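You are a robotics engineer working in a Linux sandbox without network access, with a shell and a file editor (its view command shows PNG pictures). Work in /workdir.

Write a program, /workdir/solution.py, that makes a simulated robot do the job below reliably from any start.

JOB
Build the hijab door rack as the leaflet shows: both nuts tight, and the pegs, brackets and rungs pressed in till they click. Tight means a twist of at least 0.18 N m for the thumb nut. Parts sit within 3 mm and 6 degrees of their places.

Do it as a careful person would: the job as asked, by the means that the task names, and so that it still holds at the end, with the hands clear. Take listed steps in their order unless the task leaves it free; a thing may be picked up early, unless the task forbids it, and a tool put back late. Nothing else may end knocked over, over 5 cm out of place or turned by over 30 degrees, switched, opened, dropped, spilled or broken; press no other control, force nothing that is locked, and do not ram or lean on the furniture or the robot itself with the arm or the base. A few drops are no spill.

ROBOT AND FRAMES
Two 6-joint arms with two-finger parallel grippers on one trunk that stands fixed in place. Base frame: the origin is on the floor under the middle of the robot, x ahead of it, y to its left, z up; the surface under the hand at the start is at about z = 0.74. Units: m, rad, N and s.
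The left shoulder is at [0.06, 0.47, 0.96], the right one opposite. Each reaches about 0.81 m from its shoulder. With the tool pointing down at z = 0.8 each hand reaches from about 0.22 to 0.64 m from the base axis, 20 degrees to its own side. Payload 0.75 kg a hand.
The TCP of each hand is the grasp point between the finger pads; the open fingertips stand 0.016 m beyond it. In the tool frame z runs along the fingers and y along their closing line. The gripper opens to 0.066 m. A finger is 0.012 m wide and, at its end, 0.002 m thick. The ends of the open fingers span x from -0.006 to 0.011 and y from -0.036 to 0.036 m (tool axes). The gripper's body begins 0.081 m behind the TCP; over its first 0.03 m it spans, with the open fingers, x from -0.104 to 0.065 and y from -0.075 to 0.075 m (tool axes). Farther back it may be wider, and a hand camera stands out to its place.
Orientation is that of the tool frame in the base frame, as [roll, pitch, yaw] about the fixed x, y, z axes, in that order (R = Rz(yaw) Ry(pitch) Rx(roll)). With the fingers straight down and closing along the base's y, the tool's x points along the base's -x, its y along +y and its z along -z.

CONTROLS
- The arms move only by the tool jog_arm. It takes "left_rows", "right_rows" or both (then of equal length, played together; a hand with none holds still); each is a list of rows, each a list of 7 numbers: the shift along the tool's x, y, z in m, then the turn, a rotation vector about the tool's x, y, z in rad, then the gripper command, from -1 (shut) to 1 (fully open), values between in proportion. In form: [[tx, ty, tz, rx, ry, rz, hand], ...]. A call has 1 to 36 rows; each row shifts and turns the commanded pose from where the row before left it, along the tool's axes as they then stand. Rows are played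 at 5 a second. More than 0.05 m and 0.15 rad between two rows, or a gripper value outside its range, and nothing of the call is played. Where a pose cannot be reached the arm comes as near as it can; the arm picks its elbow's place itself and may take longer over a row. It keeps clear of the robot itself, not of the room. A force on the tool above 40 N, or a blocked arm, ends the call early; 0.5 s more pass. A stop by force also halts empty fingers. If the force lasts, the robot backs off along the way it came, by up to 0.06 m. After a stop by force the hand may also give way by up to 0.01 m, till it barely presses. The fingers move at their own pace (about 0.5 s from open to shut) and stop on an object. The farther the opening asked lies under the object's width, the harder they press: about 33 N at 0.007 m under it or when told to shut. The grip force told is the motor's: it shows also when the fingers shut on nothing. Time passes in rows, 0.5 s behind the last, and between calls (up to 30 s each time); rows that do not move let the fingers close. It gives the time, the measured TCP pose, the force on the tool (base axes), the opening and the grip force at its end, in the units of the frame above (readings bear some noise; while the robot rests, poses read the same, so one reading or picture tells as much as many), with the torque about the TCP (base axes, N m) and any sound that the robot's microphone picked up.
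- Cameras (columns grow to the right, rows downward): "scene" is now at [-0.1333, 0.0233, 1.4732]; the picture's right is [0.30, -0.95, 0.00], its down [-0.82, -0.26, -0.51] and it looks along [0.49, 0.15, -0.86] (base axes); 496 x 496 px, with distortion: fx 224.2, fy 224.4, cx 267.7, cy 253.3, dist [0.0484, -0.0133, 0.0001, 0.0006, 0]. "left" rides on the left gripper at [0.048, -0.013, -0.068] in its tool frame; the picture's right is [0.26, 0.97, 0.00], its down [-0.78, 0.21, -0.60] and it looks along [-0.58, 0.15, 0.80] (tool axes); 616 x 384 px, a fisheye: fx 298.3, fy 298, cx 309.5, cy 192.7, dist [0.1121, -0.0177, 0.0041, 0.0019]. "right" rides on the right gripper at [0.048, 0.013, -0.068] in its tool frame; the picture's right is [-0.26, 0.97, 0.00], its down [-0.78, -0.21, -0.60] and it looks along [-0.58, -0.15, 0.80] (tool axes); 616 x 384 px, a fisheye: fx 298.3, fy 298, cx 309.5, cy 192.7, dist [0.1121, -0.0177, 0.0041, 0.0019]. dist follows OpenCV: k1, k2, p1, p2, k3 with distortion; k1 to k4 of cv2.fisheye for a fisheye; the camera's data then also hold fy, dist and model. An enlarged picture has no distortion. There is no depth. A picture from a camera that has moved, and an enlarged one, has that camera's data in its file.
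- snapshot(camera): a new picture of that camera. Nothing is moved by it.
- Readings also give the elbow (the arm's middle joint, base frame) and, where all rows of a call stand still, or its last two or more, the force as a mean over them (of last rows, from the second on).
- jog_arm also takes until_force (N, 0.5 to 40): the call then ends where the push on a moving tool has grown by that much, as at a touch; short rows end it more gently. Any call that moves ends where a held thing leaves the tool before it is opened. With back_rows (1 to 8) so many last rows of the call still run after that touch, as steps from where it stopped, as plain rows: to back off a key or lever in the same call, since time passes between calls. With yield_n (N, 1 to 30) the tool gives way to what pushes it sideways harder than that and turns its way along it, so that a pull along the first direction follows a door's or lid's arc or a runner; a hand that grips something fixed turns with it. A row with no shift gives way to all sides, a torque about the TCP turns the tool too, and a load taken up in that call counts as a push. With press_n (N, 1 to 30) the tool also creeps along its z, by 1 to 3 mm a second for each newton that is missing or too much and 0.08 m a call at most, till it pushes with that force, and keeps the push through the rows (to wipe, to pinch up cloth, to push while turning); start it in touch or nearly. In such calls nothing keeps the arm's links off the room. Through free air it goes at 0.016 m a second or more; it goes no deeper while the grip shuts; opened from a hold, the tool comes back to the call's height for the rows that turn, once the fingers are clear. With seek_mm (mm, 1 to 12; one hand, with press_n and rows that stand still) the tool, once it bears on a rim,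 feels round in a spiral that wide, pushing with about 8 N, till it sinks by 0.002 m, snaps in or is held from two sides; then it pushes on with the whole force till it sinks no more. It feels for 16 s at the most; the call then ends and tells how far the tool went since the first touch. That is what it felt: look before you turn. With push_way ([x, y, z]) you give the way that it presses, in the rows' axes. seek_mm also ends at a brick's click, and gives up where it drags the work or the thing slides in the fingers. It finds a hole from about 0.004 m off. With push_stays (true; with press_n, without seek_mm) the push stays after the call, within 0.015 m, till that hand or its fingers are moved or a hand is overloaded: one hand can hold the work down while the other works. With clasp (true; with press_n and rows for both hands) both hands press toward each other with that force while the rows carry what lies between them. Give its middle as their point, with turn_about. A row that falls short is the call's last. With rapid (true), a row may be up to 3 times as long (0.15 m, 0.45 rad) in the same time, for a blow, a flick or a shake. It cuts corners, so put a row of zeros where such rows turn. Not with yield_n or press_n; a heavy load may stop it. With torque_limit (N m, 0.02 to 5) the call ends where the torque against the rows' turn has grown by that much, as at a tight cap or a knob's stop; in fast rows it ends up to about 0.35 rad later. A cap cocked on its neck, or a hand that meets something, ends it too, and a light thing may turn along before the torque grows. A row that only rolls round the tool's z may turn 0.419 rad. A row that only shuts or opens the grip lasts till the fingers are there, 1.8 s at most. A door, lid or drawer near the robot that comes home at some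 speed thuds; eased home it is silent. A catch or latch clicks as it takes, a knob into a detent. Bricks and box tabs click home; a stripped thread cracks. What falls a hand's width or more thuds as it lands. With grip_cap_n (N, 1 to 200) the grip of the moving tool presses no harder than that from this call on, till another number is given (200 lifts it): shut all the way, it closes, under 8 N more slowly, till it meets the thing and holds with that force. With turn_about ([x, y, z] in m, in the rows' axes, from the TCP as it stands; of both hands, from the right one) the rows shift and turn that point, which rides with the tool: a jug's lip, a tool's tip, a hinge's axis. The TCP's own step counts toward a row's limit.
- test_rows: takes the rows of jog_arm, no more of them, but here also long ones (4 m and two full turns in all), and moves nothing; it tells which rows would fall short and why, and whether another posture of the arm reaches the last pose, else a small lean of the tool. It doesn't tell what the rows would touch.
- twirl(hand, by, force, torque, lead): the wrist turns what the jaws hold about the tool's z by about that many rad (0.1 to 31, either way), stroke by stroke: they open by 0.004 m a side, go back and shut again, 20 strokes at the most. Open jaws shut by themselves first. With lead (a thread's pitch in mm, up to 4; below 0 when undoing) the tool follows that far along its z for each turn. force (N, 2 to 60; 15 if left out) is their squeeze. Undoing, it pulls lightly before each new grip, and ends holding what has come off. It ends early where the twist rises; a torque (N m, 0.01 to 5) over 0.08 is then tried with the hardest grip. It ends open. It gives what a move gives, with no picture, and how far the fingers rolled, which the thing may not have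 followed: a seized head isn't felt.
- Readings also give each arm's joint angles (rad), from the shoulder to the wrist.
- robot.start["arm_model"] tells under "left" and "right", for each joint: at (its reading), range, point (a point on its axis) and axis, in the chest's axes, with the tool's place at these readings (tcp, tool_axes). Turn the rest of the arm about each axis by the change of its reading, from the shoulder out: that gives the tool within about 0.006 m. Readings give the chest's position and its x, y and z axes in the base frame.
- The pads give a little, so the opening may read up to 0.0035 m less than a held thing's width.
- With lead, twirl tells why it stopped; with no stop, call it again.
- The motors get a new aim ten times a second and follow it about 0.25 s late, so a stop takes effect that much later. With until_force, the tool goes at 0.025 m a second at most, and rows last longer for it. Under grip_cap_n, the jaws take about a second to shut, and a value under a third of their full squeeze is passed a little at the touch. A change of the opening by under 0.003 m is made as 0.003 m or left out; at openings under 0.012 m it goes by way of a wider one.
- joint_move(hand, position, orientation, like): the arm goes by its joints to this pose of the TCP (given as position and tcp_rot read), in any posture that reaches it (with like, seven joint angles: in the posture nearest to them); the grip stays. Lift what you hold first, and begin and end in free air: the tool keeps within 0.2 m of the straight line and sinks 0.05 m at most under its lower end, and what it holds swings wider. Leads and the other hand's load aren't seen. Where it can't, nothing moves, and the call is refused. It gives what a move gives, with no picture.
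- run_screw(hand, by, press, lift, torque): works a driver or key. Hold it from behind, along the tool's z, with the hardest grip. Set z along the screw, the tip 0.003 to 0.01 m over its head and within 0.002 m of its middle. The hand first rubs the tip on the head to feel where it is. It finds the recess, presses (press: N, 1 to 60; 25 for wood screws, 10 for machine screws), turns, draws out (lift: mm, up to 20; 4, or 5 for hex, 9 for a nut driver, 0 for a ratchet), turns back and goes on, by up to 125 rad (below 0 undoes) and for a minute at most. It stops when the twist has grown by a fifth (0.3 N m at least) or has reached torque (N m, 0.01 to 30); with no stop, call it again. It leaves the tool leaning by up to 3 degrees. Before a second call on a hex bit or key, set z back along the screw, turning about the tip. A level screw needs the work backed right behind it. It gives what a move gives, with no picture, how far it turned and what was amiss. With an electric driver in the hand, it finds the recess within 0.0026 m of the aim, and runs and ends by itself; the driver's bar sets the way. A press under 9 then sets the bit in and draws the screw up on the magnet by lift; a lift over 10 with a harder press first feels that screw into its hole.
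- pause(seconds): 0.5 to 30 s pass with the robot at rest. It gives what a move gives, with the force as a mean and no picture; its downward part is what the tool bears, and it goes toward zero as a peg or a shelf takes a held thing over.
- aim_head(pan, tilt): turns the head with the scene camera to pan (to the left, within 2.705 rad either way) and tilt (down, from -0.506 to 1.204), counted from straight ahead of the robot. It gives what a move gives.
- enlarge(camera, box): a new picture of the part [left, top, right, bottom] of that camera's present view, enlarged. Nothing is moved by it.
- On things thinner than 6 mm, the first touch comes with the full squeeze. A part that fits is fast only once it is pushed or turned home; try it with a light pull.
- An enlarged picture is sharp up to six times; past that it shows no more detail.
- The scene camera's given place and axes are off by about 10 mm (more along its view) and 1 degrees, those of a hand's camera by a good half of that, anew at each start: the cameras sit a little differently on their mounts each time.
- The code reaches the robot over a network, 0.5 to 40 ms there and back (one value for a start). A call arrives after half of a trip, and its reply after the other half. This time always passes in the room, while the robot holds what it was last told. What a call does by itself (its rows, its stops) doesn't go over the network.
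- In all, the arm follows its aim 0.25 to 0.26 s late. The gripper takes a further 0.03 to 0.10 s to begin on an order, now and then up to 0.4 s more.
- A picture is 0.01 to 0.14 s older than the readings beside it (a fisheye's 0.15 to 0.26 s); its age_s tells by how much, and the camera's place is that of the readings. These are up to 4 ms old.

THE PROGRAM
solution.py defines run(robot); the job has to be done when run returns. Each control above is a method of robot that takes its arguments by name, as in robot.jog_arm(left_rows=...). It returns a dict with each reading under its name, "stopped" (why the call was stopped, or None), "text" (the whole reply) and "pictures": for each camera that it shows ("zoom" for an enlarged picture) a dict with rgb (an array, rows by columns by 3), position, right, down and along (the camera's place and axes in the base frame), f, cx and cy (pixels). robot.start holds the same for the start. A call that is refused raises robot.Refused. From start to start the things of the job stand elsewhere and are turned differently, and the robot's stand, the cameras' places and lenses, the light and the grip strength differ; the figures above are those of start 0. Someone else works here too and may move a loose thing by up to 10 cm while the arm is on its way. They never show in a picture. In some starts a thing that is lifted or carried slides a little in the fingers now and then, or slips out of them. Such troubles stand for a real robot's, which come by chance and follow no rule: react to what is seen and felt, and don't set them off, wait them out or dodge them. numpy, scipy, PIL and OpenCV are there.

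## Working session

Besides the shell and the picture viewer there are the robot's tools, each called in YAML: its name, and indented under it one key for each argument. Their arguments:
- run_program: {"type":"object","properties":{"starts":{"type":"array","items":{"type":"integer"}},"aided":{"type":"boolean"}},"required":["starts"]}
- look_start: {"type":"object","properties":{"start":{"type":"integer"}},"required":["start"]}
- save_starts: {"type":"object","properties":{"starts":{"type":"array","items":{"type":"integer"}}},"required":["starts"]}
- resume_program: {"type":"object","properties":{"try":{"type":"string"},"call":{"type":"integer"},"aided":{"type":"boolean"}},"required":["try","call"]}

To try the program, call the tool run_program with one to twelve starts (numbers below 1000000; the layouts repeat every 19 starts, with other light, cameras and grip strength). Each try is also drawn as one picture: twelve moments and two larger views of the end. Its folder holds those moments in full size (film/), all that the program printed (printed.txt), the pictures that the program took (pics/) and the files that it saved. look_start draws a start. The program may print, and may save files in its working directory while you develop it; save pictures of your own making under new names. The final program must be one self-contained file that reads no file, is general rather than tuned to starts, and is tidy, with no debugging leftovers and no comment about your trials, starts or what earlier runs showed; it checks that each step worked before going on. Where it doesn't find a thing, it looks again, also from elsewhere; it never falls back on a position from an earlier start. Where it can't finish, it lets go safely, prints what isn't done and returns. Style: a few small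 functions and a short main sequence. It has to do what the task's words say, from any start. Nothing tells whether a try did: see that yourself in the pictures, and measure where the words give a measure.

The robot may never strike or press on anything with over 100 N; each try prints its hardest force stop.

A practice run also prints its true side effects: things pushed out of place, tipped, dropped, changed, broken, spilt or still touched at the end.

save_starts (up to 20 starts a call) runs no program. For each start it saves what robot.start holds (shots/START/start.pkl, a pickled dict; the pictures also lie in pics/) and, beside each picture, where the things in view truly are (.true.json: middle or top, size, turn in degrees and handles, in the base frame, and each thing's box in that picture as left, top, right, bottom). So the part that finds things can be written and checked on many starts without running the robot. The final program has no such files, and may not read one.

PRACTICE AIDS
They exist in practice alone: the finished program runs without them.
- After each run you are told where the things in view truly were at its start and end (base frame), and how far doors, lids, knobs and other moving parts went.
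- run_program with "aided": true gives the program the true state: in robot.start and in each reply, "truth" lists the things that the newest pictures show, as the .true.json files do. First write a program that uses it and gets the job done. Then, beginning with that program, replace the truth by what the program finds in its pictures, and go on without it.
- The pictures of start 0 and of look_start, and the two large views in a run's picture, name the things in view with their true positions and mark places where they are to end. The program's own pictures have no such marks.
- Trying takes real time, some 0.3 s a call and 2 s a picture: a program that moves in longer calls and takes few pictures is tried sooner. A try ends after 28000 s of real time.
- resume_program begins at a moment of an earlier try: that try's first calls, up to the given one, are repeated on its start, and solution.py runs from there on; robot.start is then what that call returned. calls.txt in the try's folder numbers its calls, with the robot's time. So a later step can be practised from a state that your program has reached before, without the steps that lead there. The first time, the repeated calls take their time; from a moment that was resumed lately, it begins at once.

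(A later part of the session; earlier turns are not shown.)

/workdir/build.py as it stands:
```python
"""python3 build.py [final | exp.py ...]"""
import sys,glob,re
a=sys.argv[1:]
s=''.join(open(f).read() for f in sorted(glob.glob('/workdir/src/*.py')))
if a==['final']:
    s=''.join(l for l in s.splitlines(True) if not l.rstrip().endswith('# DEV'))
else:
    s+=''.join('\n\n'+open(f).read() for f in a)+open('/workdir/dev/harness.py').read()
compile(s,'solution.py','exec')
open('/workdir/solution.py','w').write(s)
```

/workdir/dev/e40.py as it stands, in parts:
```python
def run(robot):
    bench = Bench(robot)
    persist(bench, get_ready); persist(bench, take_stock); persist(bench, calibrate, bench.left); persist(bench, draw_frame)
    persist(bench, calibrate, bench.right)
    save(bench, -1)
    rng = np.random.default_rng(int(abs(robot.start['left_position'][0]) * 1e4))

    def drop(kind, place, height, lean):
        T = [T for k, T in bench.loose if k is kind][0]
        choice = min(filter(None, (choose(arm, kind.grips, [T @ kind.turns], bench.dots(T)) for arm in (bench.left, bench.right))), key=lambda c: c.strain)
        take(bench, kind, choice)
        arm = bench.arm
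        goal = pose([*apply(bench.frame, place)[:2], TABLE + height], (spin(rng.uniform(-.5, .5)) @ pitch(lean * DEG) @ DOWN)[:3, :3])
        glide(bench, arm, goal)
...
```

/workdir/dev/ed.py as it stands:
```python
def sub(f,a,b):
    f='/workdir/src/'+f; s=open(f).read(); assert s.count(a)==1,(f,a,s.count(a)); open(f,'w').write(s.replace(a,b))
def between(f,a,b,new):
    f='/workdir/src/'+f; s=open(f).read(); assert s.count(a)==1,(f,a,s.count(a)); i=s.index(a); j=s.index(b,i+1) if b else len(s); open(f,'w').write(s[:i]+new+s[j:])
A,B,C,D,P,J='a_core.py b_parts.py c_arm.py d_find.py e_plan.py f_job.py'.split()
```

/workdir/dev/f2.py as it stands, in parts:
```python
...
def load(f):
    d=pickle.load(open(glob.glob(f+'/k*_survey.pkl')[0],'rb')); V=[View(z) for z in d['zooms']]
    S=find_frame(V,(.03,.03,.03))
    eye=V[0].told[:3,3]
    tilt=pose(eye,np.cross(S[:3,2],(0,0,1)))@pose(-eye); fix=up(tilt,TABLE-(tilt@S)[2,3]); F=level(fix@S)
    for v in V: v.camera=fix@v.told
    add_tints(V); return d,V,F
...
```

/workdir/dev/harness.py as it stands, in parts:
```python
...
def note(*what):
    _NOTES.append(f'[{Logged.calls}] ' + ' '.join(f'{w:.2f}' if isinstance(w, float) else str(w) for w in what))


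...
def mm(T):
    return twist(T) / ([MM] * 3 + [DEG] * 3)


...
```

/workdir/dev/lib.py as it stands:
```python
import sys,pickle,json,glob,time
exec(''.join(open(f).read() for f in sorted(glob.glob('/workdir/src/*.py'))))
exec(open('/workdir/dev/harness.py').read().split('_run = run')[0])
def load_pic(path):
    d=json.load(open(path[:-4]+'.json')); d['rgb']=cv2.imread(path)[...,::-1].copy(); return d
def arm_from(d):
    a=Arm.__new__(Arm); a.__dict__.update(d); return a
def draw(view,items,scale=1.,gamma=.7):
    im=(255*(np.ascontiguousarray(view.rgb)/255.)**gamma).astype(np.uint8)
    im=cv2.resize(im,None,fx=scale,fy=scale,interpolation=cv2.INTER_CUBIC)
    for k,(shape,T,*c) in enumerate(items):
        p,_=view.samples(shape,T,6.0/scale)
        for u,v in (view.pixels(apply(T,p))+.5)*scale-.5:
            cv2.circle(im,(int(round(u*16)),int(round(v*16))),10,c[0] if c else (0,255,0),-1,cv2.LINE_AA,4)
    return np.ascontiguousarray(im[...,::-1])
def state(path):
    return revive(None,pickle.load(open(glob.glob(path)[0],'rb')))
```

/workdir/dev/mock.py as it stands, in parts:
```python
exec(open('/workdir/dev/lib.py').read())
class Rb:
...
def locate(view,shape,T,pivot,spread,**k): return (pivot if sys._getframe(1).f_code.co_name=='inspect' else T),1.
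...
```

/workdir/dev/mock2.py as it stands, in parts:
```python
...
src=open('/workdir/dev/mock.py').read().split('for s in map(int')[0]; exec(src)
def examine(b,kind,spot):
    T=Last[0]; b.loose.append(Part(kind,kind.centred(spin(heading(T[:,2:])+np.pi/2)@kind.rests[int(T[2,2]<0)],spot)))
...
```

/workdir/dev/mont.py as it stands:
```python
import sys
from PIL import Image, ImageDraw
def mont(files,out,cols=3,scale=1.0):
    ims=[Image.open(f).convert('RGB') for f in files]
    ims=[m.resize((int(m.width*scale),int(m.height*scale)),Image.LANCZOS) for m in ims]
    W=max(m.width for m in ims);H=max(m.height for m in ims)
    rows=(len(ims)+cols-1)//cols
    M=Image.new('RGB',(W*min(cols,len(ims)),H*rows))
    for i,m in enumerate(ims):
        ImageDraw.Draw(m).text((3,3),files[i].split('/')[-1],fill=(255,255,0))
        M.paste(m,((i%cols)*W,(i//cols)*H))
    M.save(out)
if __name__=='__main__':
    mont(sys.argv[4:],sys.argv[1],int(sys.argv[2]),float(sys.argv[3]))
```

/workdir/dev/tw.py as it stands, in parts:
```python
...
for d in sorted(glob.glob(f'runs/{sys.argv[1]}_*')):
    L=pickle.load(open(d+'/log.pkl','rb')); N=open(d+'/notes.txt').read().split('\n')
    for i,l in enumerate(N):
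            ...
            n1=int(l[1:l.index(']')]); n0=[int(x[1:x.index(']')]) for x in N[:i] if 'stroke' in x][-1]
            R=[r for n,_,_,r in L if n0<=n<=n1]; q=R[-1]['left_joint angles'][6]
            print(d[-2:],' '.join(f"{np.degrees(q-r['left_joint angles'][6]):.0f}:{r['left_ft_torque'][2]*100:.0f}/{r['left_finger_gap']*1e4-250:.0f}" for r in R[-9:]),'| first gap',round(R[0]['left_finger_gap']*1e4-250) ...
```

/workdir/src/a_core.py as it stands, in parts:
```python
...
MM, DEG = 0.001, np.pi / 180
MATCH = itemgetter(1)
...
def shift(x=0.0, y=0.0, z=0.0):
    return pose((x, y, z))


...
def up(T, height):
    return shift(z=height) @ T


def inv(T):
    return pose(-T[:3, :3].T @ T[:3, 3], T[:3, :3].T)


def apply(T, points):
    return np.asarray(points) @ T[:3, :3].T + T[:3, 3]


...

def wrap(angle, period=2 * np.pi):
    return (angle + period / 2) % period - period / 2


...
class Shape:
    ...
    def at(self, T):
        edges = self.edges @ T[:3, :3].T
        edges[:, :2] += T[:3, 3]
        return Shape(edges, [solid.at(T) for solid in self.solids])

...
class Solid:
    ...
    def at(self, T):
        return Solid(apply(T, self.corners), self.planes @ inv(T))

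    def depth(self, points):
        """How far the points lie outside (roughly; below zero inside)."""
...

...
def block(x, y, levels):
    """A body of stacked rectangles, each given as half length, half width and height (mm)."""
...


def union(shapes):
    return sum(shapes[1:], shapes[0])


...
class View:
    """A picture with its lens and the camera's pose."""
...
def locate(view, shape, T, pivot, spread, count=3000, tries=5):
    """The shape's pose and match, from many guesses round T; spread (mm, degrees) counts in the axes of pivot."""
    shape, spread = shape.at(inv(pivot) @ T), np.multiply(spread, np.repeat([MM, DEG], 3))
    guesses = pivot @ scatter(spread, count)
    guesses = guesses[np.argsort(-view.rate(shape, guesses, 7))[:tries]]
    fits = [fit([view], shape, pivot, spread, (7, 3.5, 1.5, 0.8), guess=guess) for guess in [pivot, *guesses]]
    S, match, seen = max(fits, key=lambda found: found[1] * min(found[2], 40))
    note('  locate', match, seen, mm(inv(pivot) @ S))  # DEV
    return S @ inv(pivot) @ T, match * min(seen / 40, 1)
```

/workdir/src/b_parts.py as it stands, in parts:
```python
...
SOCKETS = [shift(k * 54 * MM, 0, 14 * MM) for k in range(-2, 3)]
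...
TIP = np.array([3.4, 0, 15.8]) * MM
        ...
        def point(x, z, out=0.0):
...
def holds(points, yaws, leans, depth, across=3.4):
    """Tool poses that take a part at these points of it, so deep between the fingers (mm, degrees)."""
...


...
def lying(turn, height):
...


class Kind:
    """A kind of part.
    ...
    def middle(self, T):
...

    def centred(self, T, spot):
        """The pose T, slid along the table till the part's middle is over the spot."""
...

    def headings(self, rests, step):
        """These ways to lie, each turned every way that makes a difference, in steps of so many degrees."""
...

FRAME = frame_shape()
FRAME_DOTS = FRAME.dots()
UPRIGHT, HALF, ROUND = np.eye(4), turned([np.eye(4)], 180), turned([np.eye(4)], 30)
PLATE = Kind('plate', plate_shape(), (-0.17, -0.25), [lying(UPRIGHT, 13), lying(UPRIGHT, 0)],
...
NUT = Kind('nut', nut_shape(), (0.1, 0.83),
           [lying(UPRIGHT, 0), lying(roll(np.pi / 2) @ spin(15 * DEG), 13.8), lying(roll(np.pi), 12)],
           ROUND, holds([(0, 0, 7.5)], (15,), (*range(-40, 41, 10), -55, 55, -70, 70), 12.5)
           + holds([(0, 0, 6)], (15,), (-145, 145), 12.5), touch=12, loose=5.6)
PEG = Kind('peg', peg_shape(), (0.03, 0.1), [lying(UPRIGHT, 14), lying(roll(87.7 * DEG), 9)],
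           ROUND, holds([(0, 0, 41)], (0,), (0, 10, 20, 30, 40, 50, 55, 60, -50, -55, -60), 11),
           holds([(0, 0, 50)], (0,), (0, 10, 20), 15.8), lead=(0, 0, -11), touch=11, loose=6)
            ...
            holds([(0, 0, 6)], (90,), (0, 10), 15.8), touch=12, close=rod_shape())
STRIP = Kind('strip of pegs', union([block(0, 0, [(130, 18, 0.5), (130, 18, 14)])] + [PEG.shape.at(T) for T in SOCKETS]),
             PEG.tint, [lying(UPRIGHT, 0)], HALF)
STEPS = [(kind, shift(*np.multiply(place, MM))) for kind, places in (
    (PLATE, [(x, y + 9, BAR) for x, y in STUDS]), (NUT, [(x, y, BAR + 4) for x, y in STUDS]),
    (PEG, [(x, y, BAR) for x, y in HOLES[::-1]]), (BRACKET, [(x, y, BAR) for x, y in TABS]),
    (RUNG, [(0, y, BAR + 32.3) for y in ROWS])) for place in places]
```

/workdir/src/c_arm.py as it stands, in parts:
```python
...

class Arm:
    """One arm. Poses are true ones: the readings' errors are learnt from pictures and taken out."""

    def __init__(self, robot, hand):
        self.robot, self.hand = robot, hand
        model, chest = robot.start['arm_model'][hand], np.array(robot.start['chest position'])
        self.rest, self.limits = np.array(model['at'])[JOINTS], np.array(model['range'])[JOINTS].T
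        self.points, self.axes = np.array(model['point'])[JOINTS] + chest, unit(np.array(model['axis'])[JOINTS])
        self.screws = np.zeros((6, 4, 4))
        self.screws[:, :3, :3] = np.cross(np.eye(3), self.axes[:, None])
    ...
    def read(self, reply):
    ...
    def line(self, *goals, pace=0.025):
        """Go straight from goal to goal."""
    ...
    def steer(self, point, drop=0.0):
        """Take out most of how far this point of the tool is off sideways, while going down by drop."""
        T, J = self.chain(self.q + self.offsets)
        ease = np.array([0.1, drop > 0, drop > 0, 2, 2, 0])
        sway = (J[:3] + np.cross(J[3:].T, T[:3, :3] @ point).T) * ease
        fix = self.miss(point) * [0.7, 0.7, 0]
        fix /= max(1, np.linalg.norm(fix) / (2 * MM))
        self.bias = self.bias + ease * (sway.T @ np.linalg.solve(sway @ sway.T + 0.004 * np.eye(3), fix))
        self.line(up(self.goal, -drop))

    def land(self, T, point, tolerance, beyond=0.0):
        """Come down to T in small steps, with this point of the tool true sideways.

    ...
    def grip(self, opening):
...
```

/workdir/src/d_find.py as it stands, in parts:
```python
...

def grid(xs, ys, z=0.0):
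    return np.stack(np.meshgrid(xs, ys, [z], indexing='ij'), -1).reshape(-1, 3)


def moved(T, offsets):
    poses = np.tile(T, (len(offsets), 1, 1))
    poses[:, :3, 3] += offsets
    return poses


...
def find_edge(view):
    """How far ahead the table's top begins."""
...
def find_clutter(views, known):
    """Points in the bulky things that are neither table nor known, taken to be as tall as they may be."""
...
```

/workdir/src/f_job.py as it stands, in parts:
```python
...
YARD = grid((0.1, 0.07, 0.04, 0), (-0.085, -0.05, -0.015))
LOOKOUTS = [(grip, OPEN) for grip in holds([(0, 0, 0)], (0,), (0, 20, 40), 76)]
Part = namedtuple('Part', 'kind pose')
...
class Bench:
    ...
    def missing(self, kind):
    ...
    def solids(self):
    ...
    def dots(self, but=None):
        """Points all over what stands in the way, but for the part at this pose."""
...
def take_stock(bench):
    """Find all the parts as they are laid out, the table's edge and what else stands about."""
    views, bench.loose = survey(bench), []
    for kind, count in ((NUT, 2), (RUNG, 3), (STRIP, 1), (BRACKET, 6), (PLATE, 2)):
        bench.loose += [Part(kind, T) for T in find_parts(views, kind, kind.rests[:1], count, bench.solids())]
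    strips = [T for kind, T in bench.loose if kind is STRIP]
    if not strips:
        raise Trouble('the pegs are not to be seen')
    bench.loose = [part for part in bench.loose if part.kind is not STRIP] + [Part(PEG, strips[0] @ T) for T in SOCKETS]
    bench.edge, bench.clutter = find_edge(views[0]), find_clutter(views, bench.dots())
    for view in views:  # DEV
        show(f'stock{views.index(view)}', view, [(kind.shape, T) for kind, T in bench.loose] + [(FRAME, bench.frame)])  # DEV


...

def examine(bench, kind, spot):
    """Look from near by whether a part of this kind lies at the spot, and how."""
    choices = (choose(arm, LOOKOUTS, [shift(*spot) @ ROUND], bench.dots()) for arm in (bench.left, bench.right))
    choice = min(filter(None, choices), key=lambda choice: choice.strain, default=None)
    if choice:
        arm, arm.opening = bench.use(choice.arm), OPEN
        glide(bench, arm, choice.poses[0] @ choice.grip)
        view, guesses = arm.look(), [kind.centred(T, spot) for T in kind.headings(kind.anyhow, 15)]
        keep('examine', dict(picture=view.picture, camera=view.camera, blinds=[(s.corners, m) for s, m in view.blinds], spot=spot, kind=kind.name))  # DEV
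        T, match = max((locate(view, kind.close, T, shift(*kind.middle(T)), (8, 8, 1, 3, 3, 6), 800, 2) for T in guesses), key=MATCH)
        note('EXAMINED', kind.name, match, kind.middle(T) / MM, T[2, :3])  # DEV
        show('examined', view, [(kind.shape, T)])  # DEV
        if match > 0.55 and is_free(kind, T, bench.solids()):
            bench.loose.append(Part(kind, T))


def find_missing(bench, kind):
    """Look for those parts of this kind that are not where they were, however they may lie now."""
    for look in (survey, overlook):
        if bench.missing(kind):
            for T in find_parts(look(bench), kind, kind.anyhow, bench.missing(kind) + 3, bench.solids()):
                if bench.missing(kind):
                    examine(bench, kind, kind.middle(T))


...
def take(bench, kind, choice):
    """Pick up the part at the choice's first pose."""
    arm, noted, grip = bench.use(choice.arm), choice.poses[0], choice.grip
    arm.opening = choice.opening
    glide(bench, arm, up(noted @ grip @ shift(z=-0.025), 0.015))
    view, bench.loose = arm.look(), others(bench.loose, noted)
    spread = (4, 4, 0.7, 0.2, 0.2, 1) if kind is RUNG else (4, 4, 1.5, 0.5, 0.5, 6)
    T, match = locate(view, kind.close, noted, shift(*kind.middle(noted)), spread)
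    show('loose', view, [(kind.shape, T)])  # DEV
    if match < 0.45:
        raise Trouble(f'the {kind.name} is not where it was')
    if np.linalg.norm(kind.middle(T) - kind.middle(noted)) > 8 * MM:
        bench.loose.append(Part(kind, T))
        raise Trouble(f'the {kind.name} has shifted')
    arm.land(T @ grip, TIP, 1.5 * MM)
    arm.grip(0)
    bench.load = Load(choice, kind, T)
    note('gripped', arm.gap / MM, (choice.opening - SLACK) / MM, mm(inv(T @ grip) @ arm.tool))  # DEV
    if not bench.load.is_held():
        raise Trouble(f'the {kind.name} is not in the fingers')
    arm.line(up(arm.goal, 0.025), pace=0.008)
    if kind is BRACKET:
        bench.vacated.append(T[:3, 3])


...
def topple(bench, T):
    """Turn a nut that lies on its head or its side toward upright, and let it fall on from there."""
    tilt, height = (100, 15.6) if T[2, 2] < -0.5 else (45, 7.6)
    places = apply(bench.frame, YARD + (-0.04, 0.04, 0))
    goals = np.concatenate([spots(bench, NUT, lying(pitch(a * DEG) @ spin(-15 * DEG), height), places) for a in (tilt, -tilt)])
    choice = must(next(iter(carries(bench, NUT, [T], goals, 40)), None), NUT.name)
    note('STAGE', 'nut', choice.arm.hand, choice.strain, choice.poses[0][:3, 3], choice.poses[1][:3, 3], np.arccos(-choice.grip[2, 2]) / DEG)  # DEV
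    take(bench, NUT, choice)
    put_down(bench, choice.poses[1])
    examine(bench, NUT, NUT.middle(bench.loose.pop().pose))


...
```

View /tmp/m.png

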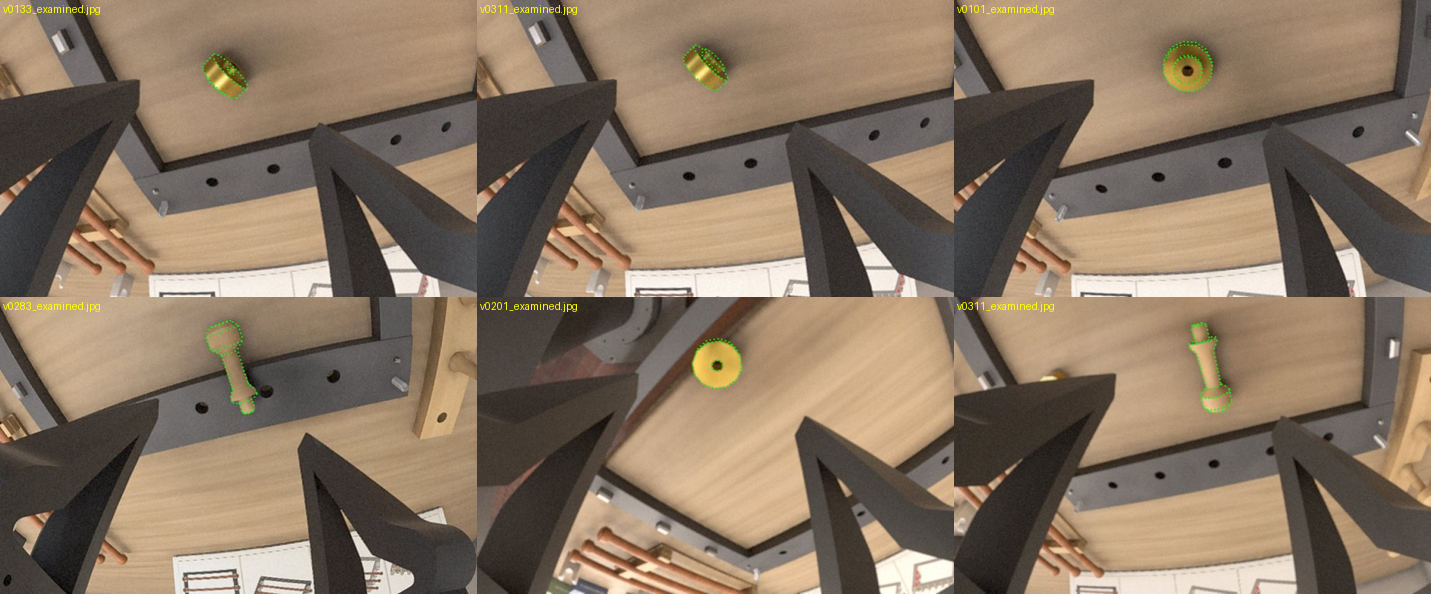

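```bash
cd /workdir && python3 - <<'E'
exec(open('/workdir/dev/ed.py').read())
sub(A,"    note('  locate', match, seen, mm(inv(pivot) @ S))  # DEV\n","    tries in (1, 2) and count < 900 or note('  locate', match, seen, mm(inv(pivot) @ S))  # DEV\n")
import pickle,numpy as np,cv2
np.set_printoptions(linewidth=200,suppress=True,precision=2)
for s,a,b in ((20,204,219),(25,582,586),(25,687,692)):
    L=pickle.load(open(f'runs/037_start{s}/log.pkl','rb'))
    for n,name,args,r in L:
        if a<n<=b and (s==25 or n%2): print(s,n,np.array(r['left_position'])*1000,np.array(r['left_contact_force']).round(),np.array(r['left_joint angles'])[[0,1,3,4,5,6]])
ims=[]
for n in (133,186,238,311,424):
    im=cv2.imread(f'runs/037_start25/v{n:04d}_examined.jpg'); g=(im[...,1]>200)&(im[...,2]<80); y,x=np.argwhere(g).mean(0).astype(int)
    ims.append(cv2.resize(im[y-50:y+50,x-50:x+50],None,fx=3,fy=3,interpolation=cv2.INTER_CUBIC))
cv2.imwrite('/tmp/m.png',np.hstack(ims))
E
```

```text
20 205 [257.3 214.5 773.2] [-1. -1.  2.] [ 0.91  0.34  2.22  0.02  0.58 -0.8 ]
20 207 [256.6 215.4 770.8] [-1.  2. 13.] [ 0.91  0.35  2.22  0.02  0.57 -0.81]
20 209 [257.1 215.2 770.8] [-4.  4. 32.] [ 0.91  0.35  2.22  0.01  0.57 -0.8 ]
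20 211 [254.7 214.5 766.9] [-7.  4. 32.] [ 0.92  0.36  2.22  0.01  0.56 -0.8 ]
20 213 [257.5 213.4 775.1] [-0.  2.  2.] [ 0.91  0.33  2.22  0.01  0.58 -0.79]
20 215 [257.2 215.4 770.8] [-2.  0.  7.] [ 0.91  0.35  2.22  0.01  0.57 -0.79]
20 217 [257.4 215.4 770.7] [-3.  5. 29.] [ 0.91  0.35  2.22  0.01  0.57 -0.79]
20 219 [257.6 215.3 770.9] [ 0. -0.  1.] [ 0.9   0.34  2.22  0.02  0.57 -0.81]
25 583 [273.3 291.5 772.6] [-0.  0.  2.] [ 0.7   0.23  2.43 -0.03  0.42 -0.3 ]
25 584 [273.  292.  771.6] [-4.  4. 17.] [ 0.7   0.24  2.43 -0.03  0.42 -0.3 ]
25 585 [273.4 292.2 771.4] [-8.  7. 32.] [ 0.7   0.24  2.43 -0.03  0.42 -0.3 ]
25 586 [273.2 292.1 771.7] [-2.  0.  7.] [ 0.7   0.24  2.43 -0.03  0.42 -0.3 ]
25 688 [271.  286.7 775.2] [-1.  1.  3.] [ 0.72  0.22  2.45 -0.02  0.39 -0.23]
25 689 [271.6 286.3 772.5] [-1.  2.  6.] [ 0.72  0.23  2.45 -0.02  0.37 -0.23]
25 690 [271.7 286.3 772.3] [-3.  5. 20.] [ 0.72  0.23  2.45 -0.02  0.37 -0.23]
25 691 [271.7 286.4 772.1] [-5.  7. 30.] [ 0.72  0.23  2.45 -0.02  0.37 -0.22]
25 692 [271.6 286.4 772.4] [-1.  1.  8.] [ 0.72  0.23  2.45 -0.03  0.37 -0.21]
```

View /tmp/m.png

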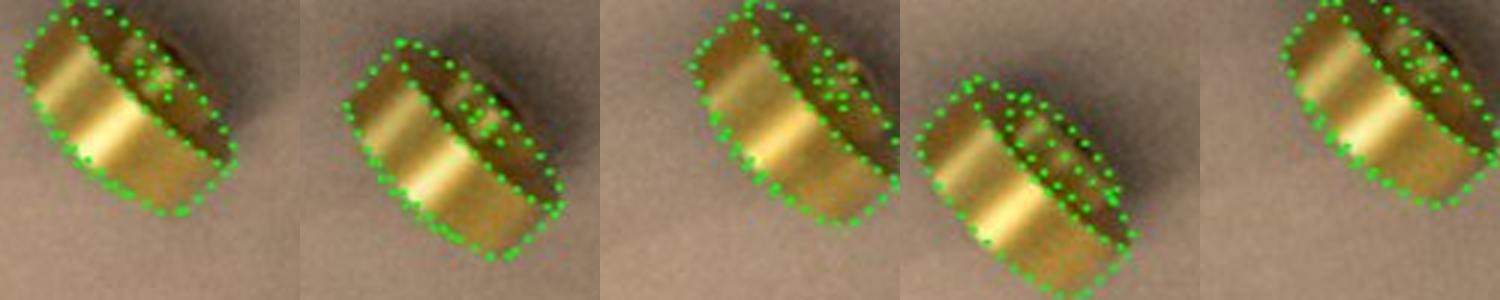

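```bash
cd /workdir && python3 - <<'E'
exec(open('/workdir/dev/ed.py').read())
sub(B,"FRAME_DOTS = FRAME.dots()\n","""FRAME_DOTS = np.r_[FRAME.dots(), [point for point in grid(np.arange(-0.162, 0.164, 0.005), np.arange(-0.132, 0.135, 0.005), 0.013)
                                  if any(solid.depth(point[None]) < 0 for solid in FRAME.solids[:4])]]
""")
between(D,"def grid(","def moved","")
sub(A,"def wrap(angle",'''def grid(xs, ys, z=0.0):
    return np.stack(np.meshgrid(xs, ys, [z], indexing='ij'), -1).reshape(-1, 3)


def wrap(angle''')
sub(C,"""        self.line(up(self.goal, -drop))
""","""        self.line(up(self.goal, -drop))
        if self.reply['contact_force'][2] > 20:
            raise Blocked('the hand has met something')
""")
sub(C,'''class Arm:
''','''class Blocked(Trouble):
    """The hand came down on something unforeseen."""


class Arm:
''')
sub(J,"""    arm.land(T @ grip, TIP, 1.5 * MM)
    arm.grip(0)
    bench.load = Load""","""    try:
        arm.land(T @ grip, TIP, 1.5 * MM)
    except Blocked:
        bench.clutter = np.r_[bench.clutter, apply(arm.tool, TIP + grid([0], (-arm.gap / 2, arm.gap / 2)))]
        raise
    arm.grip(0)
    bench.load = Load""")
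sub(J,"""    bench.edge, bench.clutter = find_edge(views[0]), find_clutter(views, bench.dots())
""","""    bench.edge = find_edge(views[0])
    bench.clutter = np.r_[find_clutter(views, bench.dots()), apply(strips[0], STRIP_BASE.dots())]
""")
sub(B,"""STRIP = Kind('strip of pegs', union([block(0, 0, [(130, 18, 0.5), (130, 18, 14)])] + [PEG.shape.at(T) for T in SOCKETS]),
             PEG.tint, [lying(UPRIGHT, 0)], HALF)""","""STRIP_BASE = block(0, 0, [(130, 18, 0.5), (130, 18, 14)])
STRIP = Kind('strip of pegs', union([STRIP_BASE] + [PEG.shape.at(T) for T in SOCKETS]), PEG.tint, [lying(UPRIGHT, 0)], HALF)""")
sub(J,'''def examine(bench, kind, spot):
    """Look from near by whether a part of this kind lies at the spot, and how."""''','''def examine(bench, kind, spot, ways):
    """Look from near by whether a part of this kind lies at the spot, and in which of these ways."""''')
sub(J,"[kind.centred(T, spot) for T in kind.headings(kind.anyhow, 15)]","[kind.centred(T, spot) for T in ways]")
sub(J,"(8, 8, 1, 3, 3, 6), 800, 2)","(8, 8, 1, 5, 5, 6), 800, 2)")
sub(J,"""                if bench.missing(kind):
                    examine(bench, kind, kind.middle(T))
""","""                known = any(np.linalg.norm((other.middle(S) - kind.middle(T))[:2]) < 0.02 for other, S in bench.loose)
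                if bench.missing(kind) and not known:
                    examine(bench, kind, kind.middle(T), kind.headings(kind.anyhow, 15))
""")
sub(J,"""    examine(bench, NUT, NUT.middle(bench.loose.pop().pose))
""","""    T = bench.loose.pop().pose
    examine(bench, NUT, NUT.middle(T), [S for S in NUT.headings(NUT.on_table, 15) if S[:2, 2] @ T[:2, 2] > -0.1])
""")
s=open('/workdir/dev/mock2.py').read().replace("def examine(b,kind,spot):","def examine(b,kind,spot,ways):"); open('/workdir/dev/mock2.py','w').write(s)
E
python3 - <<'E'
exec(open('/workdir/dev/lib.py').read())
print(len(FRAME_DOTS))
# force during steer-like calls in batch 036
mx=[]
for d in sorted(glob.glob('/workdir/runs/036_*')):
    L={n:(name,a,r) for n,name,a,r in pickle.load(open(d+'/log.pkl','rb'))}
    for l in open(d+'/notes.txt'):
        if '  land ' in l:
            n=int(l[1:l.index(']')]); name,a,r=L[n]; h='left' if 'left_rows' in a else 'right'; mx.append(r[h+'_contact_force'][2])
print(len(mx),np.percentile(mx,[50,90,99,99.9,100]))
for f in sorted(glob.glob('/workdir/runs/037_*/k*_examine.pkl')):
    e=pickle.load(open(f,'rb')); kind={k.name:k for k,_ in STEPS}[e['kind']]
    n=f.split('/k')[1][:4]; old=[l for l in open(f.split('/k')[0]+'/notes.txt') if l.startswith(f'[{int(n)}] EXAM')][0].split(None,3)[3].strip()
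    v=View(e['picture'],e['camera']); v.blinds=[(Solid(c),m) for c,m in e['blinds']]
    T,m=max((locate(v,kind.close,T,shift(*kind.middle(T)),(8,8,1,5,5,6),800,2) for T in [kind.centred(T,e['spot']) for T in kind.headings(kind.anyhow,15)]),key=MATCH)
    o=np.array(old.replace('[',' ').replace(']',' ').split(),float)
    if abs(o[0]-m)>.04 or np.abs(o[4:]-T[2,:3])[2]>.1: print(f[23:35],kind.name,old,'->',round(m,2),kind.middle(T)/MM,T[2,:3])
E
grep -E "DROP|EXAM|TROUBLE|FOUND|STAGE|FETCH" runs/037_start25/notes.txt | awk -F'[][]' '$2>424' | cut -c1-90 | head -40
```

```text
2809
819 [1.6  2.4  3.9  5.55 7.1 ]
22/k0266_exa peg 0.47 [424.55 -14.02 763.38] [-0.    1.    0.06] -> 0.47 [423.43 -15.08 749.8 ] [-0.01  1.   -0.07]
22/k0286_exa peg 0.43 [394.13 449.12 749.65] [-0.    1.   -0.01] -> 0.43 [392.64 449.5  749.96] [-0.01  1.    0.09]
22/k0293_exa peg 0.33 [458.38  39.53 763.97] [-0.    1.    0.05] -> 0.33 [454.34   6.36 749.32] [-0.    1.   -0.07]
22/k0340_exa plate 0.85 [435.05 277.16 752.24] [0.13 0.08 0.99] -> 0.92 [435.   276.96 752.05] [0.18 0.14 0.97]
25/k0559_exa nut 0.52 [270.42 304.41 753.8 ] [ 0.25  0.97 -0.01] -> 0.54 [280.37 305.75 743.98] [ 0.11 -0.05  0.99]
25/k0813_exa plate 0.85 [450.89 295.49 753.33] [-0.01  0.16  0.99] -> 0.9 [450.79 295.48 753.08] [0.   0.21 0.98]
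[454] EXAMINED nut 0.69 [413.25 282.27 748.03] [-0.02 -0.01 -1.  ]
[454] STAGE nut left 6.52 [0.41 0.28 0.75] [0.41 0.19 0.76] 145.00
[481] EXAMINED nut 0.68 [405.56 183.19 752.94] [0.28 0.96 0.  ]
[481] STAGE nut left 2.27 [0.4  0.19 0.75] [0.41 0.24 0.75] 70.00
[510] EXAMINED nut 0.78 [405.31 243.6  742.99] [ 0.02 -0.03  1.  ]
[510] FETCH nut left 0.02 [0.41 0.24 0.74] [0.5  0.39 0.76] 0.00
[542] DROP nut [355.64 273.14 870.  ]
[553] EXAMINED nut 0.79 [320.88 538.59 742.9 ] [ 0.01 -0.01  1.  ]
[556] EXAMINED nut 0.54 [280.34 305.82 743.84] [ 0.07 -0.01  1.  ]
[559] EXAMINED nut 0.52 [270.42 304.41 753.8 ] [ 0.25  0.97 -0.01]
[573] EXAMINED nut 0.79 [321.   538.26 742.98] [ 0.02 -0.01  1.  ]
[576] EXAMINED nut 0.53 [279.89 305.24 743.83] [ 0.07 -0.02  1.  ]
[579] EXAMINED nut 0.57 [279.53 305.77 743.98] [ 0.05 -0.    1.  ]
[579] FOUND 1
[579] FETCH nut left 0.15 [0.28 0.31 0.74] [0.5  0.39 0.76] 0.00
[586] TROUBLE stopped in row 1 (left hand): the force on the tool passed its limit at 45 N
[609] EXAMINED nut 0.79 [320.55 538.3  743.18] [-0.   -0.04  1.  ]
[612] EXAMINED nut 0.52 [278.43 304.94 743.97] [-0.01 -0.02  1.  ]
[615] EXAMINED nut 0.60 [277.86 304.66 743.31] [ 0.02 -0.04  1.  ]
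[615] FOUND 1
[615] FETCH nut left 0.17 [0.28 0.3  0.74] [0.5  0.39 0.76] 0.00
[623] TROUBLE stopped in row 1 (left hand): the force on the tool passed its limit at 40 N
[646] EXAMINED nut 0.77 [321.   538.54 742.7 ] [ 0.01 -0.02  1.  ]
[649] EXAMINED nut 0.62 [277.46 303.85 743.52] [ 0.06 -0.05  1.  ]
[649] FOUND 1
[649] FETCH nut left 0.36 [0.28 0.3  0.74] [0.5  0.39 0.76] 10.00
[658] TROUBLE stopped in row 1 (left hand): the force on the tool passed its limit at 41 N
[681] EXAMINED nut 0.77 [320.91 538.51 742.8 ] [-0. -0.  1.]
[684] EXAMINED nut 0.85 [275.87 301.71 742.68] [ 0.07 -0.04  1.  ]
[684] FOUND 1
[684] FETCH nut left 0.27 [0.28 0.3  0.74] [0.5  0.39 0.76] 0.00
[692] TROUBLE stopped in row 1 (left hand): the force on the tool passed its limit at 42 N
[715] EXAMINED nut 0.77 [321.05 538.37 743.04] [ 0.01 -0.02  1.  ]
[718] EXAMINED nut 0.85 [275.5  301.56 743.09] [ 0.03 -0.03  1.  ]
[718] FOUND 1
[718] FETCH nut left 0.30 [0.28 0.3  0.74] [0.5  0.39 0.76] 0.00
[756] DROP peg [380.91 271.65 860.  ]
[767] EXAMINED peg 0.72 [375.51 272.17 749.82] [0.01 1.   0.05]
[767] FOUND peg True
[778] TROUBLE outer the right arm cannot reach there drop/glide/route/posture
```

```bash
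cd /workdir && python3 dev/mont.py /tmp/m.png 3 0.55 runs/037_start25/v0556_examined.jpg runs/037_start25/v0582_loose.jpg runs/037_start25/v0684_examined.jpg
```

```text
(no output)
```

View /tmp/m.png

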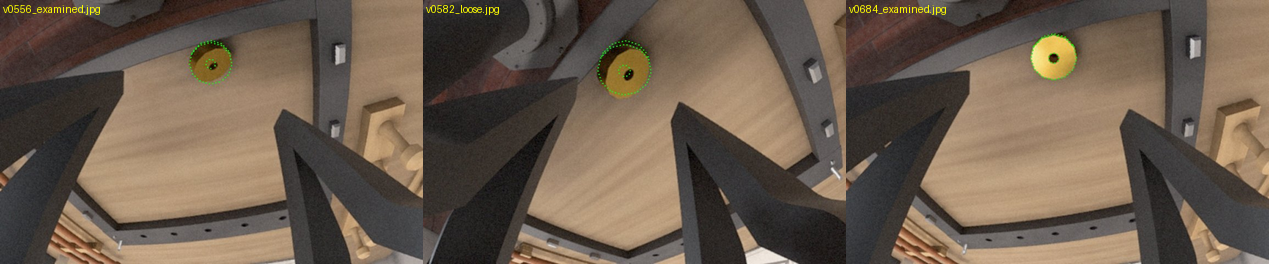

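```bash
cd /workdir && python3 - <<'E'
exec(open('/workdir/dev/ed.py').read())
sub(J,"""        T, match = max((locate(view, kind.close, T, shift(*kind.middle(T)), (8, 8, 1, 5, 5, 6), 800, 2) for T in guesses), key=MATCH)
""","""        T, match = max((locate(view, kind.close, T, shift(*kind.middle(T)), (8, 8, 1, 4, 4, 6), 800, 2) for T in guesses), key=MATCH)
        if match < 0.65:
            T, match = locate(view, kind.close, T, shift(*kind.middle(T)), (3, 3, 3, 15, 15, 10), 6000, 20)
""")
sub(J,"holds([(0, 0, 0)], (0,), (0, 20, 40), 76)","holds([(0, 0, 0)], (0,), (0, 20, 40), 70, -15)")
E
python3 - <<'E'
exec(open('/workdir/dev/lib.py').read())
for f in sorted(glob.glob('/workdir/runs/037_*/k*_examine.pkl')):
    e=pickle.load(open(f,'rb')); kind={k.name:k for k,_ in STEPS}[e['kind']]
    n=f.split('/k')[1][:4]; old=[l for l in open(f.split('/k')[0]+'/notes.txt') if l.startswith(f'[{int(n)}] EXAM')][0].split(None,3)[3].strip()
    if float(old.split()[0])>.66: continue
    v=View(e['picture'],e['camera']); v.blinds=[(Solid(c),m) for c,m in e['blinds']]
    T,m=max((locate(v,kind.close,T,shift(*kind.middle(T)),(8,8,1,4,4,6),800,2) for T in [kind.centred(T,e['spot']) for T in kind.headings(kind.anyhow,15)]),key=MATCH)
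    S,m2=locate(v, kind.close, T, shift(*kind.middle(T)), (3, 3, 3, 15, 15, 10), 6000, 20)
    print(f[23:31],kind.name,round(m,2),'->',round(m2,2),kind.middle(S)/MM,S[2,:3])
E
python3 build.py
```

```text
22/k0259 peg 0.42 -> 0.43 [608.17 -89.13 750.49] [-0.04  1.    0.04]
22/k0262 peg 0.42 -> 0.43 [624.24 -26.95 748.8 ] [-0.21  0.98  0.05]
22/k0266 peg 0.47 -> 0.48 [425.2  -15.08 762.75] [0.17 0.98 0.1 ]
22/k0269 peg 0.44 -> 0.46 [393.97 449.16 749.93] [0.01 0.99 0.17]
22/k0283 peg 0.53 -> 0.77 [452.23 250.68 760.49] [-0.08  0.94 -0.34]
22/k0286 peg 0.44 -> 0.46 [394.2  449.06 748.66] [-0.17  0.98 -0.02]
22/k0293 peg 0.33 -> 0.33 [451.32  -2.09 764.44] [-0.04  1.    0.01]
25/k0238 nut 0.66 -> 0.71 [409.47 175.4  751.21] [0.26 0.97 0.03]
25/k0556 nut 0.57 -> 0.59 [280.44 305.84 745.07] [ 0.16 -0.06  0.99]
25/k0559 nut 0.53 -> 0.62 [280.64 306.34 745.32] [ 0.22 -0.02  0.98]
25/k0576 nut 0.54 -> 0.55 [279.96 304.66 744.26] [ 0.1  -0.13  0.99]
25/k0579 nut 0.58 -> 0.6 [279.29 306.38 746.19] [0.08 0.03 1.  ]
25/k0612 nut 0.6 -> 0.62 [278.26 305.02 745.09] [ 0.09 -0.03  1.  ]
25/k0615 nut 0.61 -> 0.63 [279.14 304.32 742.38] [ 0.15 -0.12  0.98]
25/k0649 nut 0.59 -> 0.86 [276.6  303.02 743.97] [-0.35 -0.17  0.92]
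```

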